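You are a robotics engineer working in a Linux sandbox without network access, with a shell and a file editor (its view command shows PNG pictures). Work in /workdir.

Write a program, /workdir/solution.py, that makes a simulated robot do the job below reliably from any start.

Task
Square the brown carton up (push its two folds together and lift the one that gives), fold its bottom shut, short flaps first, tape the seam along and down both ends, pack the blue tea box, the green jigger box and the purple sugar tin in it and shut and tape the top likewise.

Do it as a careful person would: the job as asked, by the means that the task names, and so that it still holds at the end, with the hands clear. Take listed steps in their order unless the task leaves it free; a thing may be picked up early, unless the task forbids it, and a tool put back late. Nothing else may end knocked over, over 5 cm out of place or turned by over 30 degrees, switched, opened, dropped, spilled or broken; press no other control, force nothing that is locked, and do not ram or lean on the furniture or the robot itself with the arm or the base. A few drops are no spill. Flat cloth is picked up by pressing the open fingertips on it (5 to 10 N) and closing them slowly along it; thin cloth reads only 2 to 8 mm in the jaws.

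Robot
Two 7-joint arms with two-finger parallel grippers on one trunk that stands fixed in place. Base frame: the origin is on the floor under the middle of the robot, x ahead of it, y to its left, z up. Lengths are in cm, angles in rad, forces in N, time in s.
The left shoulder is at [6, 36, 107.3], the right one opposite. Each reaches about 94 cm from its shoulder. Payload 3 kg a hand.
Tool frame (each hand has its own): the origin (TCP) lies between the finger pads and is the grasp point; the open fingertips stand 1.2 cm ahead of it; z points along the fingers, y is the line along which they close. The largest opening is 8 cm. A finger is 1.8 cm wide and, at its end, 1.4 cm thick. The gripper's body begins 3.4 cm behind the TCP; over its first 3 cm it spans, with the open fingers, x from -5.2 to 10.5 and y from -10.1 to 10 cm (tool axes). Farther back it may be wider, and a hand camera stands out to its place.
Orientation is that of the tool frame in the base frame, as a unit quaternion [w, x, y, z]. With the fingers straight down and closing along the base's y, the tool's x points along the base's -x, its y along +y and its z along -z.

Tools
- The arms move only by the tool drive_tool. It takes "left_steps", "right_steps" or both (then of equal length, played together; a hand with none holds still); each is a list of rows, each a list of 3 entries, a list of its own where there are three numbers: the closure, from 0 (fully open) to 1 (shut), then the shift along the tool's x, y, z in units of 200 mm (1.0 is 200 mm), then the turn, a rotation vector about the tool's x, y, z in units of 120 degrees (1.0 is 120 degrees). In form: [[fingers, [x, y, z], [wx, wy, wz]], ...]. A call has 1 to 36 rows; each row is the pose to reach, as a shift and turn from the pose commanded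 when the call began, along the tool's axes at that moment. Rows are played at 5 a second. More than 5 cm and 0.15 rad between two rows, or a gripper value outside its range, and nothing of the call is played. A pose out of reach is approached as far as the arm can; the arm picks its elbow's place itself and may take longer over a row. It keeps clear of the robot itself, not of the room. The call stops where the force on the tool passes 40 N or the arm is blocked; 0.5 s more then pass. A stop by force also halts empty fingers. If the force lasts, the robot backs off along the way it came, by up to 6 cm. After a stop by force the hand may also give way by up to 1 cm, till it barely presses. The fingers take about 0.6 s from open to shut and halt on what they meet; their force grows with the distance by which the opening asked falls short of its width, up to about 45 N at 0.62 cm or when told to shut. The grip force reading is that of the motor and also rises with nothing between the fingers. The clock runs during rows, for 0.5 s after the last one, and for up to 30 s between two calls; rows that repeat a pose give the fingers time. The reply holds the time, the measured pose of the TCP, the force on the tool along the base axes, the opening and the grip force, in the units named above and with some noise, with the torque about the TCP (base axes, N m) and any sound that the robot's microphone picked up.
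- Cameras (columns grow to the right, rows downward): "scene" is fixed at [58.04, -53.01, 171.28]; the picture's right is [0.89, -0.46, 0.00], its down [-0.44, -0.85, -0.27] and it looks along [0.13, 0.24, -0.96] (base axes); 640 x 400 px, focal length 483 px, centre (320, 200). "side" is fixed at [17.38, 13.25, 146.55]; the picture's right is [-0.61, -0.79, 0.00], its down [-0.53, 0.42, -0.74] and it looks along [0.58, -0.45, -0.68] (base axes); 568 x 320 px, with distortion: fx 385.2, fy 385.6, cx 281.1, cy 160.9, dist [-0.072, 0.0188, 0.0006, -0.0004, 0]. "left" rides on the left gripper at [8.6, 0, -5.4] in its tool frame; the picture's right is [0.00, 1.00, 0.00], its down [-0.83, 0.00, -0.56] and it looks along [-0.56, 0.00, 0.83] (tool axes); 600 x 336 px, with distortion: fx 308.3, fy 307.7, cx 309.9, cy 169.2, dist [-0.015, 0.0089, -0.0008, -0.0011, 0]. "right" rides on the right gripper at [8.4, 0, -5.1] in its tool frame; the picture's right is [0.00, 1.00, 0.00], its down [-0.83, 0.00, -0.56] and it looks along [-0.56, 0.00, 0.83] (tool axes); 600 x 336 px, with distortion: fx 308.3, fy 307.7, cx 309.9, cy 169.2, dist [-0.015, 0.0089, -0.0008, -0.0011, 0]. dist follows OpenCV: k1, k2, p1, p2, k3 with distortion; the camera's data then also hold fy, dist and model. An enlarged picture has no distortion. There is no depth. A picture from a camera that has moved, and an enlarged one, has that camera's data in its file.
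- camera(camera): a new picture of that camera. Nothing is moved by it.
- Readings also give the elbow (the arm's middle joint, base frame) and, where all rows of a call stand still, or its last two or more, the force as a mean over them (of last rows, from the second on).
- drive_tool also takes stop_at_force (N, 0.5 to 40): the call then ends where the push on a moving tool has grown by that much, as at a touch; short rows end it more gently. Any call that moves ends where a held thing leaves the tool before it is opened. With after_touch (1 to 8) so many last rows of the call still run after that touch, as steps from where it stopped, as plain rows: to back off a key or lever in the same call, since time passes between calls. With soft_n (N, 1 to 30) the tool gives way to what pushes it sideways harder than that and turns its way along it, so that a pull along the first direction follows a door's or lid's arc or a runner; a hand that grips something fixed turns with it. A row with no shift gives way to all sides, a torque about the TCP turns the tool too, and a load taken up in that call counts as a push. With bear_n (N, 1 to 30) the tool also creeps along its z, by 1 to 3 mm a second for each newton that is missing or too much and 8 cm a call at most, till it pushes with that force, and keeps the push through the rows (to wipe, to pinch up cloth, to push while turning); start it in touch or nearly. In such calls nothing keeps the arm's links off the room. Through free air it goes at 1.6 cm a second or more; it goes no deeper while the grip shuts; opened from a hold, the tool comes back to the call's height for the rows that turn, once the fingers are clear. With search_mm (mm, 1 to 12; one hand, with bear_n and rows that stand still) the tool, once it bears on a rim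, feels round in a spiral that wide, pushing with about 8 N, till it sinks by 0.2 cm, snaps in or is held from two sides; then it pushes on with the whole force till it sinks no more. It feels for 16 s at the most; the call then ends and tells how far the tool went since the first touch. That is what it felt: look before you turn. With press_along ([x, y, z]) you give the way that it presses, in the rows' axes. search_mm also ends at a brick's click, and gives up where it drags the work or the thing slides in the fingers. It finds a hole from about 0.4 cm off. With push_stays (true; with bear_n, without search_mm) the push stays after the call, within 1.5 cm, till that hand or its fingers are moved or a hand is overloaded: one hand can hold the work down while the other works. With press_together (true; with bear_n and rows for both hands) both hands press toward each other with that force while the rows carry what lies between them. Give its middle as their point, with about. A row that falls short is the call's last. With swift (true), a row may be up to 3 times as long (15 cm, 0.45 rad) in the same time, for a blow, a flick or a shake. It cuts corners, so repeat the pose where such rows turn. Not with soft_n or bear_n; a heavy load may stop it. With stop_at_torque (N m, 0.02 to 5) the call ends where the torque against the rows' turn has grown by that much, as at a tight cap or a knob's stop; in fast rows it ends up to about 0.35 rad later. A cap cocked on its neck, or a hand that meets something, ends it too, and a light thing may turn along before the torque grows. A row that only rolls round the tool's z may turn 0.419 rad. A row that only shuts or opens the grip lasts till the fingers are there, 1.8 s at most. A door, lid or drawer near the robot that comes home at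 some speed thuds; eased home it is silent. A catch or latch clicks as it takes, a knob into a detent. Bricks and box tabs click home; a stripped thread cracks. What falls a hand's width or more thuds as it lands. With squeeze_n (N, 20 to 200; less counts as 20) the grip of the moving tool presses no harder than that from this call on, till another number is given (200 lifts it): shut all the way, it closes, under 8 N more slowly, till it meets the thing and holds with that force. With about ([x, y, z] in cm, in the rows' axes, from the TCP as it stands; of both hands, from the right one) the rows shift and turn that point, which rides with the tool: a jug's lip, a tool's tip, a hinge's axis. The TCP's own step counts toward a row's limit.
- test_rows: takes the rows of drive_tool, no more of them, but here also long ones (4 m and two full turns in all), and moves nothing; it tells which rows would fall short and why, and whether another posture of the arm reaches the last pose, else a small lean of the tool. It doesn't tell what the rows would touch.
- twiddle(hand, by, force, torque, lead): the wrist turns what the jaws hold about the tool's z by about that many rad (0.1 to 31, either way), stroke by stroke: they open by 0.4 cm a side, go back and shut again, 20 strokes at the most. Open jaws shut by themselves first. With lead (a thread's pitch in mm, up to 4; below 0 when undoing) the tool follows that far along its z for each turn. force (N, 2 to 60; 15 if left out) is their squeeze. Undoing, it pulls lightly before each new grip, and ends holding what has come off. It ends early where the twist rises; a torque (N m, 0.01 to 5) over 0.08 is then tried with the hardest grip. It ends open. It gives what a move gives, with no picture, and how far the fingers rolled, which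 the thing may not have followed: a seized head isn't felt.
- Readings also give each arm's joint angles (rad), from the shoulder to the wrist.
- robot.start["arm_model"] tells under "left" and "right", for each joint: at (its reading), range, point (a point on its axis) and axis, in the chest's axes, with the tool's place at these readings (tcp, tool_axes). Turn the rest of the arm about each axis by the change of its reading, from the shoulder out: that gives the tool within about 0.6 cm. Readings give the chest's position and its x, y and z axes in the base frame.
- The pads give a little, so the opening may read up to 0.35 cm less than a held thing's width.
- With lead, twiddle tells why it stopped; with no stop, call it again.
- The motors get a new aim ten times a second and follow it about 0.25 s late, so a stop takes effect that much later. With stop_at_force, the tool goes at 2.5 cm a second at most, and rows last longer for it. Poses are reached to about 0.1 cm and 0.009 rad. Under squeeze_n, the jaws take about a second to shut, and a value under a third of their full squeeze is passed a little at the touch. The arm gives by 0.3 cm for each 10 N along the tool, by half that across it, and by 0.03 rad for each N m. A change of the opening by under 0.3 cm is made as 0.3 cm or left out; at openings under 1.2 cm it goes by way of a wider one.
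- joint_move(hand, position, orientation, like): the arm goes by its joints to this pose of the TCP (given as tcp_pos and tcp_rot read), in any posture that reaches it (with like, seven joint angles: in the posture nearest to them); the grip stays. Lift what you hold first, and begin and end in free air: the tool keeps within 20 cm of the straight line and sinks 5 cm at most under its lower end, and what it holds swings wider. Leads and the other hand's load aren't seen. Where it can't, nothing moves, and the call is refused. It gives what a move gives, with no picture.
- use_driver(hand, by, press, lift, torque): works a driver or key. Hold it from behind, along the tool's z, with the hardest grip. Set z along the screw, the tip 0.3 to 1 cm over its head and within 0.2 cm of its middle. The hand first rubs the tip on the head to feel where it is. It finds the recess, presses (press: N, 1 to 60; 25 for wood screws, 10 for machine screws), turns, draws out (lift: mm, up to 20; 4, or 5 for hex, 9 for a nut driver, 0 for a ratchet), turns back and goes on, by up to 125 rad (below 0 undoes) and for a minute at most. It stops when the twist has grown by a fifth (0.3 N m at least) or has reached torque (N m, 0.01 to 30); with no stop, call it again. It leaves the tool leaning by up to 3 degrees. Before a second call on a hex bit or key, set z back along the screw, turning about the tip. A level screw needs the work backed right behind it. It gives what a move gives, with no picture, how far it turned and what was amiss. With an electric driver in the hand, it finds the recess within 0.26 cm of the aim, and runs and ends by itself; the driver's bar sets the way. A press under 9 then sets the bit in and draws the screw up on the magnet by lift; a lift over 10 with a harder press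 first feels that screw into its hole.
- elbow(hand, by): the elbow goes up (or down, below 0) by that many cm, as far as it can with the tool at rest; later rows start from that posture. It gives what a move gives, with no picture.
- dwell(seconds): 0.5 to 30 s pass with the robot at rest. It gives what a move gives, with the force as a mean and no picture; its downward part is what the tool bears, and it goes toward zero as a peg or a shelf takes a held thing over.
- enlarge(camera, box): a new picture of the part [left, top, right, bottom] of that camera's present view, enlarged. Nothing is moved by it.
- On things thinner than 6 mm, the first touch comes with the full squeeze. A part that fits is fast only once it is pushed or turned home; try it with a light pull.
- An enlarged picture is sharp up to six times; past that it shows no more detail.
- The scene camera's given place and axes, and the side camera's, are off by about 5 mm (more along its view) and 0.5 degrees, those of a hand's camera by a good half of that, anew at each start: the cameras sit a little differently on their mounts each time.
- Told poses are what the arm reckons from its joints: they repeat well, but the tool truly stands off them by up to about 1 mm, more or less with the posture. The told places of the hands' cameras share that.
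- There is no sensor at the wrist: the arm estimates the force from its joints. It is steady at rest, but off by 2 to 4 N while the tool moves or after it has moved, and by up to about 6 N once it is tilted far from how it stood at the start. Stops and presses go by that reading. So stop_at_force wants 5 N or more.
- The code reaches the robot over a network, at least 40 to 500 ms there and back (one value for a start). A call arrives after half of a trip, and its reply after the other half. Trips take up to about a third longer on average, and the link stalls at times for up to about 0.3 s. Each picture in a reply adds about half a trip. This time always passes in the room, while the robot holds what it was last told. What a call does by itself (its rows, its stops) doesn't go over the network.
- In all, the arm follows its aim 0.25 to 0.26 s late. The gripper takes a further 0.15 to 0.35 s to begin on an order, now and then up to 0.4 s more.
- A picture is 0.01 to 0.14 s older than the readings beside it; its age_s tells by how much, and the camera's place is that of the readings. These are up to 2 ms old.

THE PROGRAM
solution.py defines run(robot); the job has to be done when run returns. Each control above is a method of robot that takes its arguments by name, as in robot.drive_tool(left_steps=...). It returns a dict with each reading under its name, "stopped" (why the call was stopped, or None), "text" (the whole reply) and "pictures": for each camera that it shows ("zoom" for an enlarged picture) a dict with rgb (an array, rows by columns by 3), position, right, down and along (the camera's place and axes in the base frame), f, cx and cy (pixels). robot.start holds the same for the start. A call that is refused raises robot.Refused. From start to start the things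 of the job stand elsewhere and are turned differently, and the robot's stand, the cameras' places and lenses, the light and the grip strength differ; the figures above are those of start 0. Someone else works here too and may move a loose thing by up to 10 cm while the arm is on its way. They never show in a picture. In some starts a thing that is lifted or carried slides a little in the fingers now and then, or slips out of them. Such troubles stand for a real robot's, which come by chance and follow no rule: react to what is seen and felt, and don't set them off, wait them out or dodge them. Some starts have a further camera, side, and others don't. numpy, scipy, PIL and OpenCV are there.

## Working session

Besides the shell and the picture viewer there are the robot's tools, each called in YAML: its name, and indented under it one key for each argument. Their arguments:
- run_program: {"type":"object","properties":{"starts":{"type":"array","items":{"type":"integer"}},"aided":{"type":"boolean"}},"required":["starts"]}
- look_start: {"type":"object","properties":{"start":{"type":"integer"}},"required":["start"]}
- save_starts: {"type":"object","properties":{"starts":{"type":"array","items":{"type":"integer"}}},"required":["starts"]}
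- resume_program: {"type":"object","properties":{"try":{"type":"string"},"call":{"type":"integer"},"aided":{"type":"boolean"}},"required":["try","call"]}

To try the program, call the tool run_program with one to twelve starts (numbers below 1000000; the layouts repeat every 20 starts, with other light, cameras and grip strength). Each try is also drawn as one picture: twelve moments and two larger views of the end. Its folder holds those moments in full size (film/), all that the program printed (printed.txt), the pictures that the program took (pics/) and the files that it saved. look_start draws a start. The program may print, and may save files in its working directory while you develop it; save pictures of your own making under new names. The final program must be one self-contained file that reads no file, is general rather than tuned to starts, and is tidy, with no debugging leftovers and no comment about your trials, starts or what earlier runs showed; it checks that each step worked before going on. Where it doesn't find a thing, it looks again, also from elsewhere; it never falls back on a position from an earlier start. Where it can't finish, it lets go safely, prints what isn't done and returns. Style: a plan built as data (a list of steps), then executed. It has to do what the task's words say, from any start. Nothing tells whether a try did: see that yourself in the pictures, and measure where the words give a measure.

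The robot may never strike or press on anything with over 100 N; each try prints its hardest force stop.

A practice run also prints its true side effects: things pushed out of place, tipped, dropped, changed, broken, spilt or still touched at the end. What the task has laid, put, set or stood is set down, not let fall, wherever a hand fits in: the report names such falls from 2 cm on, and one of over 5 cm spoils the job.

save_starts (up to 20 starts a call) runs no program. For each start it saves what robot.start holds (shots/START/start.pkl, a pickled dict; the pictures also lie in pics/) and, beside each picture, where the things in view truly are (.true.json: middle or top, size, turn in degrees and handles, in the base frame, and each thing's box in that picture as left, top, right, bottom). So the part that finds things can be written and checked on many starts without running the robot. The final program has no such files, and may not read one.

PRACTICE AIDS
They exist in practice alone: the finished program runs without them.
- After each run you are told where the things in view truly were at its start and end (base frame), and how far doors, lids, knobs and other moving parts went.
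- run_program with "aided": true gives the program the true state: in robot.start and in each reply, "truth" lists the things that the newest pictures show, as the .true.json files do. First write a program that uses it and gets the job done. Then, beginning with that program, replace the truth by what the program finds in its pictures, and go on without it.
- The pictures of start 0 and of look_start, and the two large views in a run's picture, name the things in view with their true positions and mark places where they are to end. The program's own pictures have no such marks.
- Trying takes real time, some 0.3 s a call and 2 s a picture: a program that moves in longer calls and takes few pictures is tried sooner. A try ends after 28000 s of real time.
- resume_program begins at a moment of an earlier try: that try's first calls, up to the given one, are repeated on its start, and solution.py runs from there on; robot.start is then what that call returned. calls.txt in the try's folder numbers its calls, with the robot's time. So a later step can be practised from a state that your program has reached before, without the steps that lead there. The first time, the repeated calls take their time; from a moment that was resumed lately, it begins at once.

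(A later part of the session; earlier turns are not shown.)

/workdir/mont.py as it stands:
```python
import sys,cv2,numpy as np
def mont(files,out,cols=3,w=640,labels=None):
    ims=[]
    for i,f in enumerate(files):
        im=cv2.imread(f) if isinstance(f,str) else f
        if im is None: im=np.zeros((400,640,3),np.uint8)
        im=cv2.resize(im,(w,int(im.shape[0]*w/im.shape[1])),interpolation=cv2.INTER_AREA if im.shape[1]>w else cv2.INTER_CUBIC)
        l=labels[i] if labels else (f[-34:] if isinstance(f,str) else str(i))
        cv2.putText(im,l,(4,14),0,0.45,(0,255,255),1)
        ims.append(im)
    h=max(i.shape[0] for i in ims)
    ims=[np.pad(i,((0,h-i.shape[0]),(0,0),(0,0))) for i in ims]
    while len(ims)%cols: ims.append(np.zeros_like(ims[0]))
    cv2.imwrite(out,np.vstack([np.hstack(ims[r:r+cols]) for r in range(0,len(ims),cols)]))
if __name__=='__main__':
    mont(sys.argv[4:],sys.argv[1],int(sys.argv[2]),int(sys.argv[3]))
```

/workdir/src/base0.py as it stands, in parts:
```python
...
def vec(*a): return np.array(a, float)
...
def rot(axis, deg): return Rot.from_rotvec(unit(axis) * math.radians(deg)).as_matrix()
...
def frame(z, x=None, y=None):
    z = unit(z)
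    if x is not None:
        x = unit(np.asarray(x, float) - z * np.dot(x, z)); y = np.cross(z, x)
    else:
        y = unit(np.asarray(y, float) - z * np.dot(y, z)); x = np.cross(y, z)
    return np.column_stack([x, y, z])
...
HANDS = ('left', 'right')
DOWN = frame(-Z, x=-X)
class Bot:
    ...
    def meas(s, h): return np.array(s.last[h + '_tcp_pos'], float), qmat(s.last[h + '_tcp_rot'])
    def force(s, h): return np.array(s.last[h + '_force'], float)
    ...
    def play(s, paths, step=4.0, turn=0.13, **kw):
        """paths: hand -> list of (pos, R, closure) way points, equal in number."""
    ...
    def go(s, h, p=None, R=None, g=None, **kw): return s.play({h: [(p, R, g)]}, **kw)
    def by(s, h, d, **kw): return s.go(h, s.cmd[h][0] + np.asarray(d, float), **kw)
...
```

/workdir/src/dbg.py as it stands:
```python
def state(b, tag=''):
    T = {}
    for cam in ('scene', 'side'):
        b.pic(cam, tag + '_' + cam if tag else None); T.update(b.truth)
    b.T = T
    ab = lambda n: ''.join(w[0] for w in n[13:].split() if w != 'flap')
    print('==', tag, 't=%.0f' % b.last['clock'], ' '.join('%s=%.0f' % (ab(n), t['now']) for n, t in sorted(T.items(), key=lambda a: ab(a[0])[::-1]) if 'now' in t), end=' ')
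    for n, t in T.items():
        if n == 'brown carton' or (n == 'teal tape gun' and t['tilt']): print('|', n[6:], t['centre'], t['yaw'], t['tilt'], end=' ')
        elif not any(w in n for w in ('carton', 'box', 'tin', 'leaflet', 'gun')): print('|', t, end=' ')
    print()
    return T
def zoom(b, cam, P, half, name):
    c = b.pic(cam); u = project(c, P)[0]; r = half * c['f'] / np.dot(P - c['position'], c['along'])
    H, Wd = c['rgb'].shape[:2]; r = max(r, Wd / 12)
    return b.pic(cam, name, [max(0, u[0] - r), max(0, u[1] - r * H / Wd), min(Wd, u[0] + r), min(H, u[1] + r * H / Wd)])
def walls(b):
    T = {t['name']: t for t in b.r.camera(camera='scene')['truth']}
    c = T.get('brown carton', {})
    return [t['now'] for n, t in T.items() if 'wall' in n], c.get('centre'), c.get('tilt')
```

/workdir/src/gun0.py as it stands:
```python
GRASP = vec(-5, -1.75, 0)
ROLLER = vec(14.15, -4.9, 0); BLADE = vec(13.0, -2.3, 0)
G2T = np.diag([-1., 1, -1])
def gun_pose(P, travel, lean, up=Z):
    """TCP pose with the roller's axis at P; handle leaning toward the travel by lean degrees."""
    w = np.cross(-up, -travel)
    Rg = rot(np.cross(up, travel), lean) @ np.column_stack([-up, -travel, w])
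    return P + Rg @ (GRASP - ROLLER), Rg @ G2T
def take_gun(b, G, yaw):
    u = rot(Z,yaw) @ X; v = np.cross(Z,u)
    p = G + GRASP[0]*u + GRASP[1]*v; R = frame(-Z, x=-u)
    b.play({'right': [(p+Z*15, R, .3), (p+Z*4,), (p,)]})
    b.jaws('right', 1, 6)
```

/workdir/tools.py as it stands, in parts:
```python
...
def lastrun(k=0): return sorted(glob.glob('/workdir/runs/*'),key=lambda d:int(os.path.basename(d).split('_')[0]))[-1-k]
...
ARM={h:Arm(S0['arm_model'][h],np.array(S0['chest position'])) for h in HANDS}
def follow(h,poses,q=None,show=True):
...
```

```bash
cd /workdir
cat > /tmp/t1.py <<'EOF'
import sys; sys.path.insert(0,'/workdir')
from tools import *
for h in HANDS: print(h, np.round(ARM[h].lo,2), np.round(ARM[h].hi,2))
def face(s, ex, el, gam, cam):
    up = rot(ex,-gam) @ Z; z = -s*ex*math.cos(math.radians(el)) - up*math.sin(math.radians(el))
    xx = up*math.cos(math.radians(el)) - s*ex*math.sin(math.radians(el))
    return frame(z, x=cam*xx)
for c,yaw in (((65.4,-28.1),-83),((66,-22),-60)):
  ex=rot(Z,yaw)@X
  for h,s in (('left',-1),('right',1)):
    P=lambda z:vec(*c,74+z)+s*ex*11
    print(h,c,yaw)
    seq=[(P(20),face(s,ex,90,0,-1)),(P(8),face(s,ex,45,0,-1)),(P(18),face(s,ex,20,0,-1)),(P(18),face(s,ex,0,45,-1)),(P(12),face(s,ex,0,90,-1)),(P(18),face(s,ex,0,135,-1)),(P(18),face(s,ex,0,180,-1)),(P(8),face(s,ex,-30,180,-1))]
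    follow(h,seq)
EOF
python3 /tmp/t1.py
```

```text
left [-2.86 -1.73 -2.86  0.1  -2.86 -0.58 -3.65] [2.86 1.73 2.86 3.04 2.86 3.12 2.08]
right [-2.86 -1.73 -2.86  0.1  -2.86 -0.58 -3.65] [2.86 1.73 2.86 3.04 2.86 3.12 2.08]
left (65.4, -28.1) -83
[ 64.1 -17.2  94. ] err 0.00 margin 0.73 [ 0.6   1.    0.28  0.89 -0.25  1.29 -0.62] wrist [ 58. -11. 115.]
[ 64.1 -17.2  82. ] err 0.00 margin 0.59 [ 0.11  1.14  0.76  1.53  0.05  0.19 -1.16] wrist [54. -1. 94.]
[ 64.1 -17.2  92. ] err 0.00 margin 0.35 [-0.23  1.38  1.24  1.69  0.11  0.05 -1.54] wrist [53.  1. 99.]
[ 64.1 -17.2  92. ] err 0.00 margin 0.16 [-0.29  1.57  1.39  1.6   0.91  0.23 -1.71] wrist [56.  3. 99.]
[ 64.1 -17.2  86. ] err 0.00 margin 0.22 [-0.1   1.31  0.98  1.47  1.47  0.59 -1.17] wrist [58.  3. 94.]
[ 64.1 -17.2  92. ] err 0.00 margin 0.46 [-0.07  1.11  0.91  1.54  1.61  0.64 -0.34] wrist [ 58.   3. 100.]
[ 64.1 -17.2  92. ] err 0.00 margin 0.62 [-0.05  1.09  0.87  1.54  1.64  0.66  0.45] wrist [ 58.   3. 100.]
[ 64.1 -17.2  82. ] err 0.00 margin 0.66 [0.28 1.04 0.56 1.44 1.34 0.38 0.92] wrist [55. -3. 97.]
right (65.4, -28.1) -83
[ 66.7 -39.   94. ] err 0.00 margin 0.90 [-0.1   0.33  0.05  1.98 -0.02  0.83 -1.73] wrist [ 58. -39. 115.]
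[ 66.7 -39.   82. ] err 0.00 margin 0.99 [-0.5   0.74  0.3   1.75  0.6   1.08 -2.33] wrist [ 62. -50. 101.]
[ 66.7 -39.   92. ] err 0.00 margin 0.96 [-0.68  0.77  0.42  1.62  0.77  1.49 -2.33] wrist [ 63. -57. 105.]
[ 66.7 -39.   92. ] err 0.00 margin 0.79 [-0.68  0.94  0.38  1.49  0.96  1.75 -1.58] wrist [ 63. -60.  98.]
[ 66.7 -39.   86. ] err 0.00 margin 0.68 [-0.58  1.05  0.26  1.41  0.99  1.78 -0.87] wrist [ 64. -60.  93.]
[ 66.7 -39.   92. ] err 0.00 margin 0.70 [-0.54  0.91  0.18  1.48  1.07  1.84 -0.05] wrist [ 63. -60.  99.]
[ 66.7 -39.   92. ] err 0.00 margin 0.82 [-0.48  0.9   0.11  1.48  1.11  1.87  0.72] wrist [ 64. -60.  99.]
[ 66.7 -39.   82. ] err 0.00 margin 0.84 [-0.28  0.83 -0.03  1.6   0.94  1.43  0.63] wrist [ 63. -54.  99.]
left (66, -22) -60
[ 60.5 -12.5  94. ] err 0.00 margin 0.80 [ 0.54  0.71  0.26  1.38 -0.19  1.07 -0.22] wrist [ 55.  -6. 115.]
[ 60.5 -12.5  82. ] err 0.00 margin 0.31 [ 0.23  0.92  0.5   1.87 -0.17 -0.27 -0.45] wrist [47.  3. 91.]
[ 60.5 -12.5  92. ] err 1.29 margin 0.05 [-0.25  1.26  1.15  1.99 -0.   -0.53 -1.19] wrist [44.  2. 96.]
[ 60.5 -12.5  92. ] err 9.91 margin 0.05 [-0.36  1.68  1.21  1.89 -0.72 -0.53 -0.22] wrist [45.  3. 88.]
[ 60.5 -12.5  86. ] err 12.73 margin 0.05 [-0.3   1.68  1.1   1.76 -0.89 -0.53  0.79] wrist [47.  4. 82.]
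[ 60.5 -12.5  92. ] err 11.78 margin 0.05 [-0.4   1.68  1.36  1.96 -0.46 -0.53  0.92] wrist [45.  3. 95.]
[ 60.5 -12.5  92. ] err 11.65 margin 0.05 [-0.35  1.68  1.22  1.88 -0.7  -0.53  2.03] wrist [46.  3. 88.]
[ 60.5 -12.5  82. ] err 2.20 margin 0.05 [-0.14  1.36  1.07  1.87  0.21 -0.53  1.75] wrist [44. -1. 91.]
right (66, -22) -60
[ 71.5 -31.5  94. ] err 0.00 margin 0.91 [-0.08  0.47  0.16  1.77 -0.09  0.91 -1.97] wrist [ 63. -33. 115.]
[ 71.5 -31.5  82. ] err 0.00 margin 0.73 [-0.35  0.99  0.36  1.3   0.33  1.38 -2.32] wrist [ 71. -44. 101.]
[ 71.5 -31.5  92. ] err 0.00 margin 0.58 [-0.44  1.15  0.48  0.96  0.52  1.86 -2.19] wrist [ 74. -50. 104.]
[ 71.5 -31.5  92. ] err 0.18 margin 0.18 [-0.41  1.55  0.7   0.45  0.6   2.17 -1.17] wrist [ 75. -54.  95.]
[ 71.5 -31.5  86. ] err 6.13 margin 0.05 [-0.42  1.68  1.01  0.36  0.25  2.15 -0.4 ] wrist [ 74. -54.  92.]
[ 71.5 -31.5  92. ] err 4.82 margin 0.05 [-0.49  1.61  1.06  0.5   0.27  2.11  0.46] wrist [ 75. -54.  95.]
[ 71.5 -31.5  92. ] err 0.07 margin 0.12 [-0.44  1.57  0.83  0.46  0.48  2.15  1.2 ] wrist [ 75. -54.  95.]
[ 71.5 -31.5  82. ] err 0.01 margin 0.26 [-0.42  1.2   0.46  1.04  0.37  1.64  0.85] wrist [ 73. -48.  97.]
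```

```bash
cd /workdir; cat > src/ops0.py <<'EOF'
SIDE = {'left': -1, 'right': 1}
def sind(a): return math.sin(math.radians(a))
def cosd(a): return math.cos(math.radians(a))
def face(s, ex, el, gam=0, cam=-1):
    up = rot(ex,-gam) @ Z
    return frame(-s*ex*cosd(el) - up*sind(el), x=cam*(up*cosd(el) - s*ex*sind(el)))
def both(b, fn, params, **kw):
    return b.play({h: [fn(SIDE[h], *np.atleast_1d(p)) for p in params] for h in HANDS}, **kw)
def forces(b, tag=''): print('  ', tag, *[(h[0], np.round(b.meas(h)[0],1).tolist(), b.force(h).tolist()) for h in HANDS])
EOF
cat > src/e12.py <<'EOF'
def run(robot):
    b = Bot(robot); b.grip = {'left': .5, 'right': .5}
    c = vec(65.4,-28.1,74.0); ex = rot(Z,-83) @ X; ey = np.cross(Z, ex)
    def grip(s, gap, z, el, gam, y=0):
        R = face(s, ex, el, gam); up = rot(ex,-gam) @ Z
        return c + Z*z + y*ey + s*ex*(9.85+gap+1.24*cosd(el)+.9*abs(sind(el))) + up*1.24*sind(el), R
    both(b, grip, [(5,22,70,0), (2,8,45,0)]); both(b, grip, [(-.6,8,45,0)], step=.4); forces(b,'grip')
    both(b, grip, [(-.6,9,45,0)], step=.4); both(b, grip, [(-.6,18,30,0)], step=2); state(b,'a'); forces(b)
    both(b, grip, [(-.6,18,30*(1-k),90*k) for k in np.linspace(.1,1,10)]); state(b,'b'); forces(b)
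    both(b, grip, [(-.6,12.8,0,90)], step=2); forces(b)
    for z in (12.3, 12, 11.8, 11.6):
        both(b, grip, [(-.6,z,0,90)], step=.3); forces(b, z)
    state(b)
    both(b, grip, [(2,11.6,0,90)], step=.6); state(b,'c')
    both(b, grip, [(5,22,10,60), (5,26,45,0)]); state(b,'d')
EOF
cat src/base0.py src/kin0.py src/dbg.py src/gun0.py src/ops0.py src/e12.py > solution.py
```

```text
(no output)
```

resume_program:
  try: "runs/022_start7"
  call: 27
  aided: true

```text
start 7: the program ran to its end; ended at 75 s after 22 calls; force stops 6, the hardest at 54 N; side effects: none; picture: runs/023_start7/film.png
truly, at the start (base frame, cm): brown carton middle [65.2, -26.4, 74.2], turned -83.0 degrees; blue tea box middle [75.6, -5.8, 76.1], turned 95.0 degrees; brown carton inside top [60.8, -27.0, 80.8], turned -83.0 degrees; green jigger box middle [76.8, 15.2, 76.1], turned 19.0 degrees; purple sugar tin middle [66.3, 5.7, 76.0], turned 93.0 degrees; brown carton left bottom flap middle [56.9, -24.5, 74.8], turned to 0.0 degrees (shut 90.0, open 0.0); brown carton front bottom flap middle [56.9, -27.5, 74.2], turned to 0.0 degrees (shut 90.0, open 0.0); brown carton back bottom flap middle [58.6, -40.4, 75.0], turned to 0.0 degrees (shut 90.0, open 0.0); brown carton left wall middle [64.8, -23.4, 74.8], turned to 2.0 degrees (shut 90.0, open 0.0); brown carton right bottom flap middle [59.4, -43.3, 74.4], turned to -0.0 degrees (shut 90.0, open 0.0); brown carton back wall middle [66.9, -39.3, 75.0], turned to 178.0 degrees (shut 90.0, open 0.0); brown carton right wall middle [67.3, -42.3, 74.4], turned to 2.0 degrees (shut 90.0, open 0.0); brown carton left top flap middle [72.8, -22.4, 74.8], turned to 0.0 degrees (shut 90.0, open 0.0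); brown carton front top flap middle [73.5, -25.3, 74.2], turned to 0.0 degrees (shut 90.0, open 0.0); brown carton back top flap middle [75.2, -38.2, 75.0], turned to 0.0 degrees (shut 90.0, open 0.0)
truly, at the end (base frame, cm): brown carton middle [65.8, -26.9, 74.2], turned -83.0 degrees; blue tea box middle [75.6, -5.8, 76.1], turned 95.0 degrees; brown carton inside top [61.4, -27.5, 80.8], turned -83.0 degrees; green jigger box middle [76.8, 15.2, 76.1], turned 19.0 degrees; purple sugar tin middle [66.3, 5.7, 76.0], turned 93.0 degrees; brown carton back wall middle [66.0, -28.1, 87.5], turned to 95.0 degrees (shut 90.0, open 0.0); brown carton left wall middle [64.7, -17.9, 80.9], turned to 85.0 degrees (shut 90.0, open 0.0); brown carton right wall middle [67.1, -37.1, 80.8], turned to 85.0 degrees (shut 90.0, open 0.0); brown carton right bottom flap middle [59.2, -38.1, 80.8], turned to -0.0 degrees (shut 90.0, open 0.0); brown carton back bottom flap middle [57.7, -29.1, 87.5], turned to 0.0 degrees (shut 90.0, open 0.0); brown carton left bottom flap middle [56.8, -18.9, 80.9], turned to 0.0 degrees (shut 90.0, open 0.0); brown carton left top flap middle [72.6, -16.9, 80.9], turned to 0.0 degrees (shut 90.0, open 0.0); brown carton right top flap middle [75.0, -36.1, 80.8], turned to -0.0 degrees (shut 90.0, open 0.0); brown carton back top flap middle [74.3, -27.0, 87.5], turned to 0.0 degrees (shut 90.0, open 0.0); brown carton front bottom flap middle [57.5, -28.0, 74.2], turned to 0.0 degrees (shut 90.0, open 0.0); brown carton front top flap middle [74.2, -25.9, 74.2], turned to 0.0 degrees (shut 90.0, open 0.0)
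truly, parts that move: brown carton left bottom flap turns from 90 (shut) to 0 (open) degrees: 0 at the start, 0 to 0 on the way, 0 at the end; brown carton front bottom flap turns from 90 (shut) to 0 (open) degrees: 0 at the start, 0 to 0 on the way, 0 at the end; brown carton back bottom flap turns from 90 (shut) to 0 (open) degrees: 0 at the start, 0 to 0 on the way, 0 at the end; brown carton left wall turns from 90 (shut) to 0 (open) degrees: 2 at the start, 2 to 135 on the way, 85 at the end; brown carton right bottom flap turns from 90 (shut) to 0 (open) degrees: -0 at the start, -0 to -0 on the way, -0 at the end; brown carton back wall turns from 90 (shut) to 0 (open) degrees: 178 at the start, 45 to 178 on the way, 95 at the end; brown carton right wall turns from 90 (shut) to 0 (open) degrees: 2 at the start, 2 to 135 on the way, 85 at the end; brown carton left top flap turns from 90 (shut) to 0 (open) degrees: 0 at the start, 0 to 0 on the way, 0 at the end
   grip ('l', [64.2, -17.0, 82.8], [-2.3, 10.3, -0.6]) ('r', [66.8, -39.4, 82.9], [3.1, -10.7, -3.9])
== a t=49 bb=0 fb=0 lb=0 rb=-0 bt=0 ft=0 lt=0 rt=-0 bw=92 lw=88 rw=88 | carton [65.5, -27.8, 74.2] -83.0 0 
    ('l', [64.1, -17.4, 92.6], [-2.5, 0.1, -1.8]) ('r', [66.8, -38.8, 92.5], [2.2, -0.3, -4.1])
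== b t=54 bb=0 fb=0 lb=0 rb=-0 bt=0 ft=0 lt=0 rt=-0 bw=92 lw=88 rw=88 | carton [65.5, -27.8, 74.2] -83.0 0 
    ('l', [64.2, -17.7, 92.0], [-2.1, -1.1, -2.2]) ('r', [66.7, -38.5, 91.9], [2.4, -0.1, -4.7])
  stopped: stopped in row 3 (right hand): the force on the tool passed its limit at 54 N (the readings are from after the
    ('l', [64.3, -17.6, 90.7], [-3.4, 3.6, 1.0]) ('r', [66.9, -39.1, 90.5], [1.7, -5.5, -2.3])
  stopped: stopped in row 9 (right hand): the force on the tool passed its limit at 52 N (the readings are from after the
   12.3 ('l', [64.3, -17.5, 88.9], [-2.9, -0.7, -0.9]) ('r', [67.0, -39.3, 90.5], [2.9, -2.8, -4.0])
  stopped: stopped in row 8 (right hand): the force on the tool passed its limit at 46 N (the readings are from after the
   12 ('l', [64.3, -17.4, 88.0], [-2.9, -0.2, -1.7]) ('r', [67.0, -39.3, 90.5], [1.5, -1.8, -0.3])
  stopped: stopped in row 8 (right hand): the force on the tool passed its limit at 48 N (the readings are from after the
   11.8 ('l', [64.4, -17.4, 87.3], [-3.5, -0.2, -1.7]) ('r', [67.2, -39.4, 90.5], [4.7, -2.1, -3.5])
  stopped: stopped in row 8 (right hand): the force on the tool passed its limit at 50 N (the readings are from after the
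   11.6 ('l', [64.3, -17.4, 86.7], [-2.6, -0.7, -2.6]) ('r', [67.2, -39.4, 90.5], [3.0, -3.3, -1.3])
==  t=66 bb=0 fb=0 lb=0 rb=-0 bt=0 ft=0 lt=0 rt=-0 bw=95 lw=85 rw=85 | carton [65.9, -27.6, 74.2] -83.0 0 
== c t=70 bb=0 fb=0 lb=0 rb=-0 bt=0 ft=0 lt=0 rt=-0 bw=95 lw=85 rw=85 | carton [65.8, -26.9, 74.2] -83.0 0 
== d t=74 bb=0 fb=0 lb=0 rb=-0 bt=0 ft=0 lt=0 rt=-0 bw=95 lw=85 rw=85 | carton [65.8, -26.9, 74.2] -83.0 0
```

View /workdir/runs/023_start7/film.png

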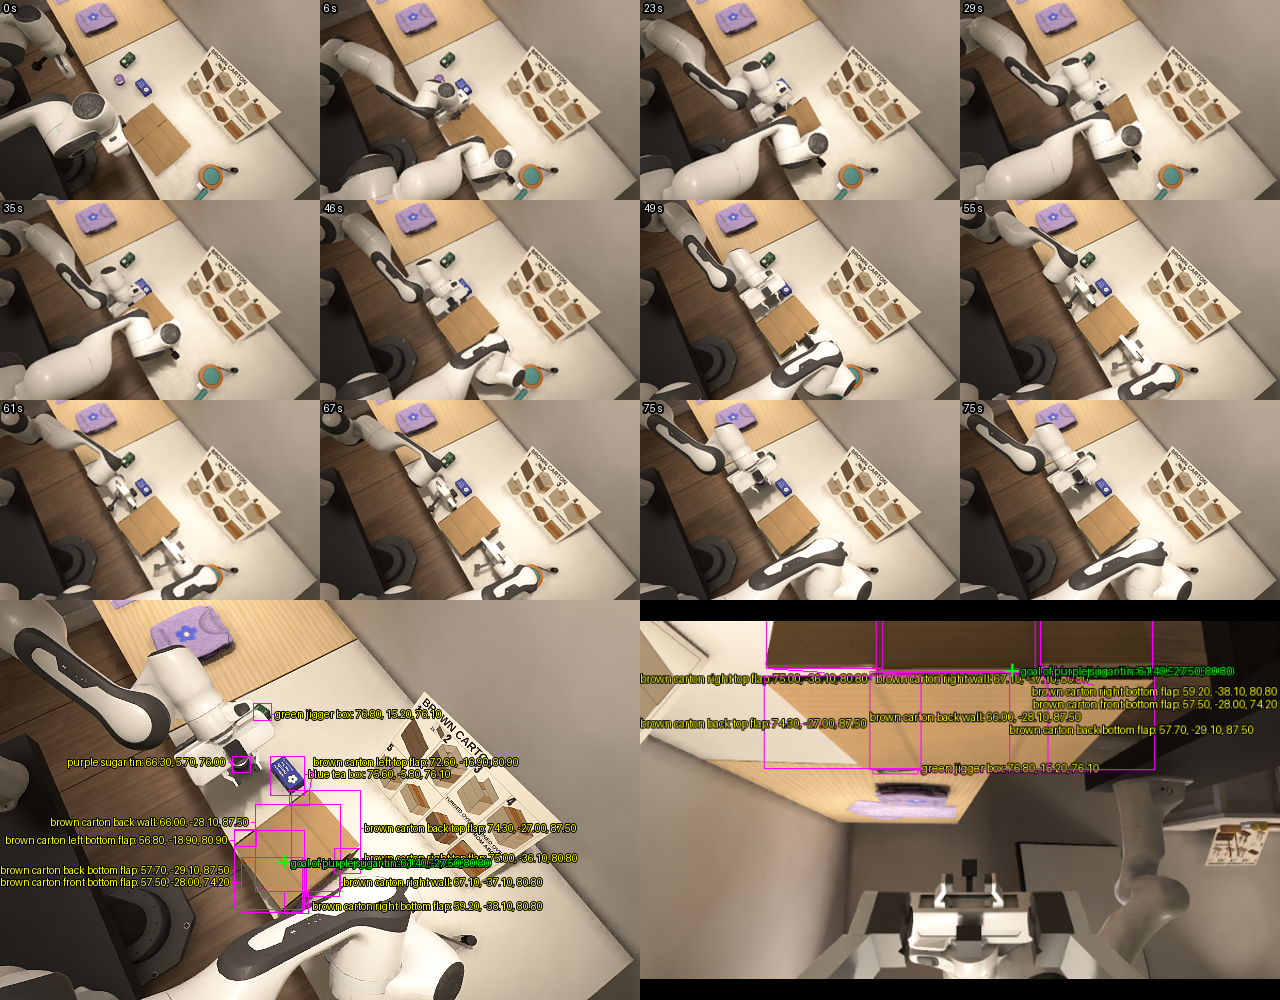

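```bash
cd /workdir; cat runs/023_start7/calls.txt | tr '\n' ';'; ls runs/023_start7/film
```

```text
1 4.4 s drive_tool;2 6.0 s drive_tool;3 8.1 s drive_tool;4 9.3 s drive_tool;5 10.2 s drive_tool;6 10.5 s camera;7 13.4 s drive_tool;8 13.6 s camera;9 16.3 s drive_tool;10 16.5 s camera;11 23.4 s drive_tool;12 23.7 s camera;13 25.7 s drive_tool;14 26.1 s camera;15 28.4 s drive_tool;16 28.6 s camera;17 29.0 s camera;18 29.4 s camera;19 31.7 s drive_tool;20 31.9 s camera;21 34.9 s drive_tool;22 35.2 s camera;23 38.1 s drive_tool;24 38.3 s camera;25 40.4 s drive_tool;26 40.8 s camera;27 41.1 s camera;28 43.5 s drive_tool;29 45.7 s drive_tool;30 47.0 s drive_tool;31 48.8 s drive_tool;32 49.1 s camera;33 49.5 s camera;34 54.4 s drive_tool;35 54.7 s camera;36 55.1 s camera;37 56.5 s drive_tool;38 59.2 s drive_tool;39 61.5 s drive_tool;40 63.9 s drive_tool;41 66.4 s drive_tool;42 66.6 s camera;43 67.0 s camera;44 69.6 s drive_tool;45 69.9 s camera;46 70.3 s camera;47 74.5 s drive_tool;48 74.8 s camera;49 75.1 s camera;00_0s.png
01_6s.png
02_23s.png
03_29s.png
04_35s.png
05_46s.png
06_49s.png
07_55s.png
08_61s.png
09_67s.png
10_75s.png
11_75s.png
```

```bash
cd /workdir; cat > src/e12.py <<'EOF'
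def run(robot):
    b = Bot(robot); b.grip = {'left': .5, 'right': .5}
    c = vec(65.4,-28.1,74.0); ex = rot(Z,-83) @ X; ey = np.cross(Z, ex)
    def grip(s, gap, z, el, gam, y=0):
        R = face(s, ex, el, gam); up = rot(ex,-gam) @ Z
        return c + Z*z + y*ey + s*ex*(9.85+gap+1.24*cosd(el)+.9*abs(sind(el))) + up*1.24*sind(el), R
    both(b, grip, [(5,22,70,0), (2,8,45,0)])
    for g in (1, .5, 0, -.3, -.6):
        both(b, grip, [(g,8,45,0)], step=.4); forces(b,g)
    print(walls(b))
    for z in (8.5, 9, 10, 11):
        both(b, grip, [(-.6,z,45,0)], step=.4); forces(b,z); print(walls(b))
    state(b, 'a'); zoom(b, 'side', c-ex*10+Z*10, 12, 'z')
EOF
cat src/base0.py src/kin0.py src/dbg.py src/gun0.py src/ops0.py src/e12.py > solution.py
```

```text
(no output)
```

resume_program:
  try: "runs/022_start7"
  call: 27
  aided: true

```text
start 7: the program ran to its end; ended at 58 s after 19 calls; force stops 0; side effects: kit carton right is still touched; kit carton left is still touched; picture: runs/024_start7/film.png
truly, at the start (base frame, cm): brown carton middle [65.2, -26.4, 74.2], turned -83.0 degrees; blue tea box middle [75.6, -5.8, 76.1], turned 95.0 degrees; brown carton inside top [60.8, -27.0, 80.8], turned -83.0 degrees; green jigger box middle [76.8, 15.2, 76.1], turned 19.0 degrees; purple sugar tin middle [66.3, 5.7, 76.0], turned 93.0 degrees; brown carton left bottom flap middle [56.9, -24.5, 74.8], turned to 0.0 degrees (shut 90.0, open 0.0); brown carton front bottom flap middle [56.9, -27.5, 74.2], turned to 0.0 degrees (shut 90.0, open 0.0); brown carton back bottom flap middle [58.6, -40.4, 75.0], turned to 0.0 degrees (shut 90.0, open 0.0); brown carton left wall middle [64.8, -23.4, 74.8], turned to 2.0 degrees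 (shut 90.0, open 0.0); brown carton right bottom flap middle [59.4, -43.3, 74.4], turned to -0.0 degrees (shut 90.0, open 0.0); brown carton back wall middle [66.9, -39.3, 75.0], turned to 178.0 degrees (shut 90.0, open 0.0); brown carton right wall middle [67.3, -42.3, 74.4], turned to 2.0 degrees (shut 90.0, open 0.0); brown carton left top flap middle [72.8, -22.4, 74.8], turned to 0.0 degrees (shut 90.0, open 0.0); brown carton front top flap middle [73.5, -25.3, 74.2], turned to 0.0 degrees (shut 90.0, open 0.0); brown carton back top flap middle [75.2, -38.2, 75.0], turned to 0.0 degrees (shut 90.0, open 0.0)
truly, at the end (base frame, cm): brown carton middle [65.4, -27.9, 74.2], turned -83.0 degrees; blue tea box middle [75.6, -5.8, 76.1], turned 95.0 degrees; green jigger box middle [76.8, 15.2, 76.1], turned 19.0 degrees; purple sugar tin middle [66.3, 5.7, 76.0], turned 93.0 degrees; brown carton left wall middle [64.3, -18.5, 80.9], turned to 88.3 degrees (shut 90.0, open 0.0); brown carton right wall middle [66.6, -37.7, 81.0], turned to 88.3 degrees (shut 90.0, open 0.0); brown carton left top flap middle [72.2, -17.5, 80.9], turned to 0.0 degrees (shut 90.0, open 0.0); brown carton right bottom flap middle [58.7, -38.7, 81.0], turned to -0.0 degrees (shut 90.0, open 0.0); brown carton right top flap middle [74.6, -36.7, 81.0], turned to -0.0 degrees (shut 90.0, open 0.0); brown carton left bottom flap middle [56.3, -19.4, 80.9], turned to 0.0 degrees (shut 90.0, open 0.0); brown carton back wall middle [65.5, -28.2, 87.6], turned to 91.7 degrees (shut 90.0, open 0.0); brown carton back top flap middle [73.8, -27.2, 87.6], turned to 0.0 degrees (shut 90.0, open 0.0); brown carton back bottom flap middle [57.1, -29.2, 87.6], turned to 0.0 degrees (shut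 90.0, open 0.0); brown carton front top flap middle [73.8, -26.9, 74.2], turned to 0.0 degrees (shut 90.0, open 0.0); brown carton front bottom flap middle [57.1, -29.0, 74.2], turned to 0.0 degrees (shut 90.0, open 0.0); teal tape gun middle [75.0, -65.1, 76.9], turned 10.0 degrees
truly, parts that move: brown carton left bottom flap turns from 90 (shut) to 0 (open) degrees: 0 at the start, 0 to 0 on the way, 0 at the end; brown carton front bottom flap turns from 90 (shut) to 0 (open) degrees: 0 at the start, 0 to 0 on the way, 0 at the end; brown carton back bottom flap turns from 90 (shut) to 0 (open) degrees: 0 at the start, 0 to 0 on the way, 0 at the end; brown carton left wall turns from 90 (shut) to 0 (open) degrees: 2 at the start, 2 to 89.2 on the way, 88.3 at the end; brown carton right bottom flap turns from 90 (shut) to 0 (open) degrees: -0 at the start, -0 to -0 on the way, -0 at the end; brown carton back wall turns from 90 (shut) to 0 (open) degrees: 178 at the start, 90.8 to 178 on the way, 91.7 at the end; brown carton right wall turns from 90 (shut) to 0 (open) degrees: 2 at the start, 2 to 89.2 on the way, 88.3 at the end; brown carton left top flap turns from 90 (shut) to 0 (open) degrees: 0 at the start, 0 to 0 on the way, 0 at the end
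   1 ('l', [63.8, -15.8, 82.9], [-1.6, 0.3, -0.8]) ('r', [66.9, -40.4, 82.8], [2.0, -3.1, -4.2])
   0.5 ('l', [64.0, -16.3, 82.8], [-1.3, 0.7, -0.8]) ('r', [66.9, -39.9, 82.8], [2.4, -3.6, -4.9])
   0 ('l', [64.0, -16.8, 82.9], [-1.2, 0.1, -1.0]) ('r', [66.8, -39.4, 82.8], [2.5, -0.7, -4.2])
   -0.3 ('l', [64.1, -16.9, 82.9], [-1.4, 3.5, -1.0]) ('r', [66.8, -39.3, 82.8], [2.4, -7.1, -3.8])
   -0.6 ('l', [64.2, -17.0, 82.9], [-2.3, 8.5, -0.8]) ('r', [66.8, -39.4, 82.9], [2.9, -10.4, -2.4])
([88.4, 88.4, 91.6], [65.4, -28.0, 74.2], 0)
   8.5 ('l', [64.2, -17.0, 83.3], [-2.2, 9.3, -1.1]) ('r', [66.8, -39.4, 83.4], [2.8, -10.0, -6.1])
([88.3, 88.3, 91.7], [65.4, -28.0, 74.2], 0)
   9 ('l', [64.3, -17.0, 83.9], [-2.6, 9.6, -1.2]) ('r', [66.8, -39.4, 83.9], [3.2, -10.3, -4.8])
([88.3, 88.3, 91.7], [65.4, -28.0, 74.2], 0)
   10 ('l', [64.2, -17.0, 84.9], [-2.4, 8.7, -1.6]) ('r', [66.8, -39.4, 84.9], [3.3, -10.7, -5.0])
([88.3, 88.3, 91.7], [65.4, -27.9, 74.2], 0)
   11 ('l', [64.2, -17.0, 85.8], [-1.6, 9.4, -1.4]) ('r', [66.8, -39.4, 85.9], [2.7, -12.0, -5.2])
([88.3, 88.3, 91.7], [65.4, -27.9, 74.2], 0)
== a t=56 bb=0 fb=0 lb=0 rb=-0 bt=0 ft=0 lt=0 rt=-0 bw=92 lw=88 rw=88 | carton [65.4, -27.9, 74.2] -83.0 0
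```

```bash
cd /workdir; python3 - <<'EOF'
from tools import *
d=lastrun()
a=cv2.imread(d+'/z.png'); b=cv2.imread(d+'/a_scene.png')[130:400,170:480]; b=cv2.resize(b,None,fx=2.2,fy=2.2,interpolation=cv2.INTER_CUBIC)
c=cv2.imread(d+'/a_side.png')
H=640; im=np.zeros((H,568+b.shape[1],3),'uint8'); im[:a.shape[0],:a.shape[1]]=a; im[320:,:568]=c; im[:b.shape[0],568:]=b
cv2.imwrite('v/a.png',np.clip(im*1.3,0,255).astype('uint8'))
EOF
```

```text
(no output)
```

View /workdir/v/a.png

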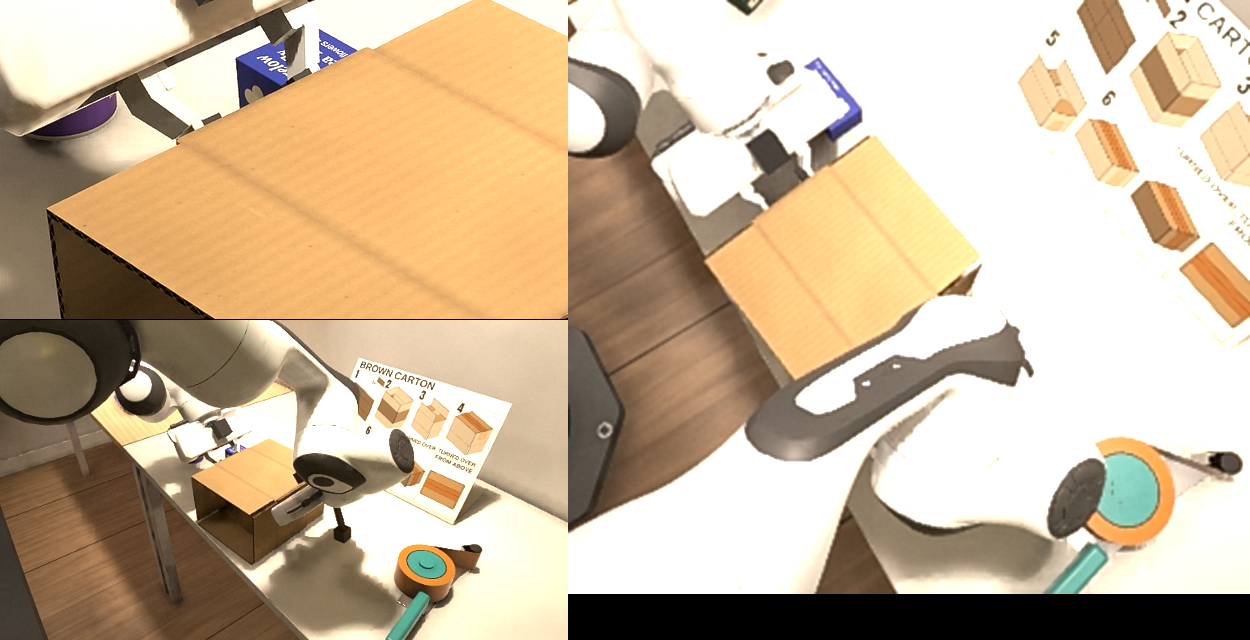

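```bash
cd /workdir; cat > src/e12.py <<'EOF'
def run(robot):
    b = Bot(robot); b.grip = {'left': .5, 'right': .5}
    c = vec(65.4,-28.1,74.0); ex = rot(Z,-83) @ X; ey = np.cross(Z, ex)
    def grip(s, gap, z, el, gam, y=0):
        R = face(s, ex, el, gam); up = rot(ex,-gam) @ Z
        return c + Z*z + y*ey + s*ex*(9.85+gap+1.24*cosd(el)+.9*abs(sind(el))) + up*1.24*sind(el), R
    both(b, grip, [(5,22,70,0), (2,10,45,0)])
    for el, z, g, cl in ((45,8,-1.2,.5), (25,11,-.6,.5), (25,11,-.6,1), (60,11,-.6,.5), (45,8,-.6,.5)):
        b.grip = {'left': cl, 'right': cl}
        both(b, grip, [(1,z,el,0)]*3); both(b, grip, [(g,z,el,0)], step=.4); forces(b,(el,z,g,cl))
        both(b, grip, [(g,z+1.5,el,0)], step=.4); forces(b); print(walls(b))
        both(b, grip, [(g,z,el,0)], step=.4); both(b, grip, [(1,z,el,0)], step=.5)
    both(b, grip, [(5,22,70,0)])
    b.go('right', c+Z*16+ex*8, DOWN, .5); b.go('right', c+Z*15.2+ex*8); b.by('right', -Z*1, step=.1, stop_at_force=6); b.by('right', -Z*.2); forces(b)
    b.by('right', ey*2, step=.4); forces(b); print(walls(b)); b.by('right', Z*5)
EOF
cat src/base0.py src/kin0.py src/dbg.py src/gun0.py src/ops0.py src/e12.py > solution.py
```

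```text
(no output)
```

resume_program:
  try: "runs/022_start7"
  call: 27
  aided: true

```text
start 7: the program ran to its end; ended at 102 s after 39 calls; force stops 0; side effects: none; picture: runs/025_start7/film.png
truly, at the start (base frame, cm): brown carton middle [65.2, -26.4, 74.2], turned -83.0 degrees; blue tea box middle [75.6, -5.8, 76.1], turned 95.0 degrees; brown carton inside top [60.8, -27.0, 80.8], turned -83.0 degrees; green jigger box middle [76.8, 15.2, 76.1], turned 19.0 degrees; purple sugar tin middle [66.3, 5.7, 76.0], turned 93.0 degrees; brown carton left bottom flap middle [56.9, -24.5, 74.8], turned to 0.0 degrees (shut 90.0, open 0.0); brown carton front bottom flap middle [56.9, -27.5, 74.2], turned to 0.0 degrees (shut 90.0, open 0.0); brown carton back bottom flap middle [58.6, -40.4, 75.0], turned to 0.0 degrees (shut 90.0, open 0.0); brown carton left wall middle [64.8, -23.4, 74.8], turned to 2.0 degrees (shut 90.0, open 0.0); brown carton right bottom flap middle [59.4, -43.3, 74.4], turned to -0.0 degrees (shut 90.0, open 0.0); brown carton back wall middle [66.9, -39.3, 75.0], turned to 178.0 degrees (shut 90.0, open 0.0); brown carton right wall middle [67.3, -42.3, 74.4], turned to 2.0 degrees (shut 90.0, open 0.0); brown carton left top flap middle [72.8, -22.4, 74.8], turned to 0.0 degrees (shut 90.0, open 0.0); brown carton front top flap middle [73.5, -25.3, 74.2], turned to 0.0 degrees (shut 90.0, open 0.0); brown carton back top flap middle [75.2, -38.2, 75.0], turned to 0.0 degrees (shut 90.0, open 0.0)
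truly, at the end (base frame, cm): brown carton middle [65.4, -24.6, 74.2], turned -83.0 degrees; blue tea box middle [75.6, -5.8, 76.1], turned 95.0 degrees; green jigger box middle [76.8, 15.2, 76.1], turned 19.0 degrees; purple sugar tin middle [66.3, 5.7, 76.0], turned 93.0 degrees; brown carton back wall middle [66.0, -29.6, 86.5], turned to 112.9 degrees (shut 90.0, open 0.0); brown carton back top flap middle [74.4, -28.5, 86.5], turned to 0.0 degrees (shut 90.0, open 0.0); brown carton right wall middle [67.0, -36.7, 80.3], turned to 67.1 degrees (shut 90.0, open 0.0); brown carton back bottom flap middle [57.7, -30.6, 86.5], turned to 0.0 degrees (shut 90.0, open 0.0); brown carton right top flap middle [74.9, -35.6, 80.3], turned to -0.0 degrees (shut 90.0, open 0.0); brown carton right bottom flap middle [59.0, -37.7, 80.3], turned to -0.0 degrees (shut 90.0, open 0.0); brown carton left wall middle [64.5, -17.5, 80.4], turned to 67.1 degrees (shut 90.0, open 0.0); brown carton left bottom flap middle [56.6, -18.5, 80.4], turned to 0.0 degrees (shut 90.0, open 0.0); brown carton left top flap middle [72.4, -16.5, 80.4], turned to 0.0 degrees (shut 90.0, open 0.0); brown carton front bottom flap middle [57.1, -25.6, 74.2], turned to 0.0 degrees (shut 90.0, open 0.0); teal tape gun middle [75.0, -65.1, 76.9], turned 10.0 degrees; leaflet middle [106.4, -36.5, 87.3], turned -85.0 degrees
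truly, parts that move: brown carton left bottom flap turns from 90 (shut) to 0 (open) degrees: 0 at the start, 0 to 0 on the way, 0 at the end; brown carton front bottom flap turns from 90 (shut) to 0 (open) degrees: 0 at the start, 0 to 0 on the way, 0 at the end; brown carton back bottom flap turns from 90 (shut) to 0 (open) degrees: 0 at the start, 0 to 0 on the way, 0 at the end; brown carton left wall turns from 90 (shut) to 0 (open) degrees: 2 at the start, 2 to 89.2 on the way, 67.1 at the end; brown carton right bottom flap turns from 90 (shut) to 0 (open) degrees: -0 at the start, -0 to -0 on the way, -0 at the end; brown carton back wall turns from 90 (shut) to 0 (open) degrees: 178 at the start, 90.8 to 178 on the way, 112.9 at the end; brown carton right wall turns from 90 (shut) to 0 (open) degrees: 2 at the start, 2 to 89.2 on the way, 67.1 at the end; brown carton left top flap turns from 90 (shut) to 0 (open) degrees: 0 at the start, 0 to 0 on the way, 0 at the end
   (45, 8, -1.2, 0.5) ('l', [64.4, -17.6, 83.0], [-2.7, 10.6, 0.3]) ('r', [66.8, -38.8, 83.0], [2.4, -11.8, -2.9])
    ('l', [64.2, -17.8, 84.4], [-2.2, 3.7, -1.0]) ('r', [66.8, -38.3, 84.4], [3.2, -8.5, -3.7])
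([62.4, 62.4, 117.6], [65.3, -27.1, 77.3], 19)
   (25, 11, -0.6, 0.5) ('l', [64.2, -17.3, 85.6], [-1.8, 2.0, -2.0]) ('r', [66.8, -38.8, 85.5], [2.2, -2.9, -3.1])
    ('l', [64.1, -17.3, 87.0], [-1.6, 0.6, -2.2]) ('r', [66.8, -38.8, 87.0], [1.0, -2.1, -5.0])
([67.8, 67.8, 112.2], [65.0, -25.4, 75.8], 9)
   (25, 11, -0.6, 1) ('l', [64.1, -17.4, 85.5], [-1.9, 1.2, -1.0]) ('r', [66.8, -38.8, 85.5], [2.7, -3.2, -3.9])
    ('l', [64.1, -17.4, 87.0], [-2.1, 0.6, -2.2]) ('r', [66.8, -38.8, 87.0], [1.8, -4.9, -4.2])
([66.9, 66.9, 113.1], [65.1, -24.9, 75.5], 8)
   (60, 11, -0.6, 0.5) ('l', [64.1, -17.5, 86.2], [-1.6, 2.2, 0.1]) ('r', [66.7, -38.7, 86.0], [2.1, -4.2, -4.1])
    ('l', [64.1, -17.5, 87.7], [-1.9, 1.9, 0.3]) ('r', [66.7, -38.8, 87.6], [1.1, -1.7, -3.3])
([67.4, 67.4, 112.6], [65.0, -24.5, 75.1], 6)
   (45, 8, -0.6, 0.5) ('l', [64.1, -17.3, 82.9], [-2.1, 5.0, 0.5]) ('r', [66.8, -39.0, 82.8], [1.8, -7.4, -4.3])
    ('l', [64.0, -17.4, 84.4], [-1.9, 2.1, -0.2]) ('r', [66.8, -38.9, 84.4], [2.2, -3.7, -5.4])
([66.5, 66.5, 113.5], [65.1, -25.8, 75.5], 8)
    ('l', [63.5, -12.2, 97.2], [-0.5, 1.0, -0.4]) ('r', [66.4, -36.1, 88.1], [1.0, -0.2, 1.4])
    ('l', [63.5, -12.2, 97.2], [-0.5, 1.1, -0.2]) ('r', [68.4, -35.9, 88.0], [-1.0, -0.9, -0.9])
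([112.9, 67.1, 67.1], [65.4, -24.6, 74.2], 0)
```

```bash
cd /workdir; cat >> src/ops0.py <<'EOF'
def carton(b):
    state(b); t = b.T['brown carton']; ex = rot(Z, t['yaw']) @ X
    return vec(*t['centre'][:2], 74), ex, np.cross(Z, ex)
def square(b, c, ex, ey):
    def W(x,y,z): return c + x*ex + y*ey + z*Z
    def finger(s, x, z, tilt=0, gap=0, up=.3):
        R = rot(ey, s*tilt) @ frame(-Z, x=s*ex); return W(x,0,z) - R @ vec(-.9-gap,0,1.24-up), R
    F = lambda: (b.force('right') - b.force('left')) @ ex / 2
    def pose(th, roll, pre, tl, tr, lift=0):
        t, r = math.radians(th), math.radians(roll); gap = .35*min(1, th/50)
        A = (9.5 - 19*math.cos(r), .35+19*math.sin(r)); C = (9.5+13*math.cos(t-r), .35+13*math.sin(t-r))
        return finger(-1, A[0]+pre, A[1]+lift, tl, gap, np.interp(th,[15,50],[.27,.8])), finger(1, C[0]-pre, C[1]+lift, tr, gap, np.interp(th,[15,50],[.65,.8]))
    def sweep(P, tag='', **kw):
        b.play({'left':[p[0] for p in P], 'right':[p[1] for p in P]}, **kw)
        if tag: print(tag, 'F %.1f' % F(), walls(b))
    b.grip = {'left': .35, 'right': .35}
    sweep([pose(2,0,-.7,0,0,15), pose(2,0,-.7,0,0,1)]); sweep([pose(2,0,-.7,0,0)], step=.3)
    P = 1.2
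    for k in range(3):
        sweep([pose(2,0,P,0,0)], step=.3)
        if k < 2: P += (33 - F()) * .04
    def level(th): t = math.radians(th); return math.degrees(math.atan2(13*math.sin(t), 19+13*math.cos(t)))
    def roll(th): return level(th)*np.interp(th,[12,50],[0,1]) + np.interp(th,[100,148],[0,15])
    def nom(th): return pose(th, roll(th), np.interp(th,[6,15,30,45],[P,.9,.3,0]), np.interp(th,[30,110,148],[0,28,39]), np.interp(th,[30,110],[0,10]))
    sweep([nom(a) for a in range(3,13)], '12'); sweep([nom(a) for a in range(14,31,2)], '30')
    sweep([nom(a) for a in range(33,133,3)] + [nom(134), nom(136)], '136')
    sweep([nom(a) for a in range(132,119,-4)])
    sweep([pose(120-24*k, roll(120)+(6-roll(120))*k, 0, 31+9*min(1,2*k)-5*max(0,2*k-1), 10) for k in np.linspace(.1,1,10)], 'down')
    b.play({'left': [(b.cmd['left'][0]-ex*4,)], 'right': [(b.cmd['right'][0]+ex*2,), ]}, step=.4)
    b.play({'left': [(b.cmd['left'][0]-ex*4+Z*20,)], 'right': [(b.cmd['right'][0]+ex*4+Z*10,), ]})
EOF
cat > src/e12.py <<'EOF'
def run(robot):
    b = Bot(robot)
    square(b, *carton(b)); c, ex, ey = carton(b)
    def grip(s, gap, z, el, gam, y=0):
        R = face(s, ex, el, gam); up = rot(ex,-gam) @ Z
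        return c + Z*z + y*ey + s*ex*(9.85+gap+1.24*cosd(el)+.9*abs(sind(el))) + up*1.24*sind(el), R
    b.grip = {'left': .5, 'right': .5}
    both(b, grip, [(5,22,70,0), (2,10,45,0)])
    for el, z, g, cl in ((45,8,-.5,.5),):
        both(b, grip, [(1,z,el,0)]*3); both(b, grip, [(g,z,el,0)], step=.4); forces(b,(el,z,g,cl))
        both(b, grip, [(g,z+3,el,0)], step=1); forces(b)
        for k in range(5): print(b.r.camera(camera='scene')['clock'], walls(b))
        both(b, grip, [(g,z,el,0)], step=.4); both(b, grip, [(1,z,el,0)], step=.5)
    both(b, grip, [(5,22,70,0)]); c, ex, ey = carton(b)
    b.go('right', c+Z*17+ex*3, DOWN, .5); b.go('right', c+Z*15.4+ex*3); b.by('right', -Z*1, step=.1, stop_at_force=6); b.by('right', -Z*.25); forces(b); print(walls(b))
    b.by('right', ey*2, step=.4); forces(b); print(walls(b)); b.by('right', Z*5)
EOF
cat > mk <<'EOF'
#!/bin/sh
cd /workdir; cat src/base0.py src/kin0.py src/dbg.py src/gun0.py src/ops0.py src/$1.py > solution.py
EOF
chmod +x mk; ./mk e12
```

```text
(no output)
```

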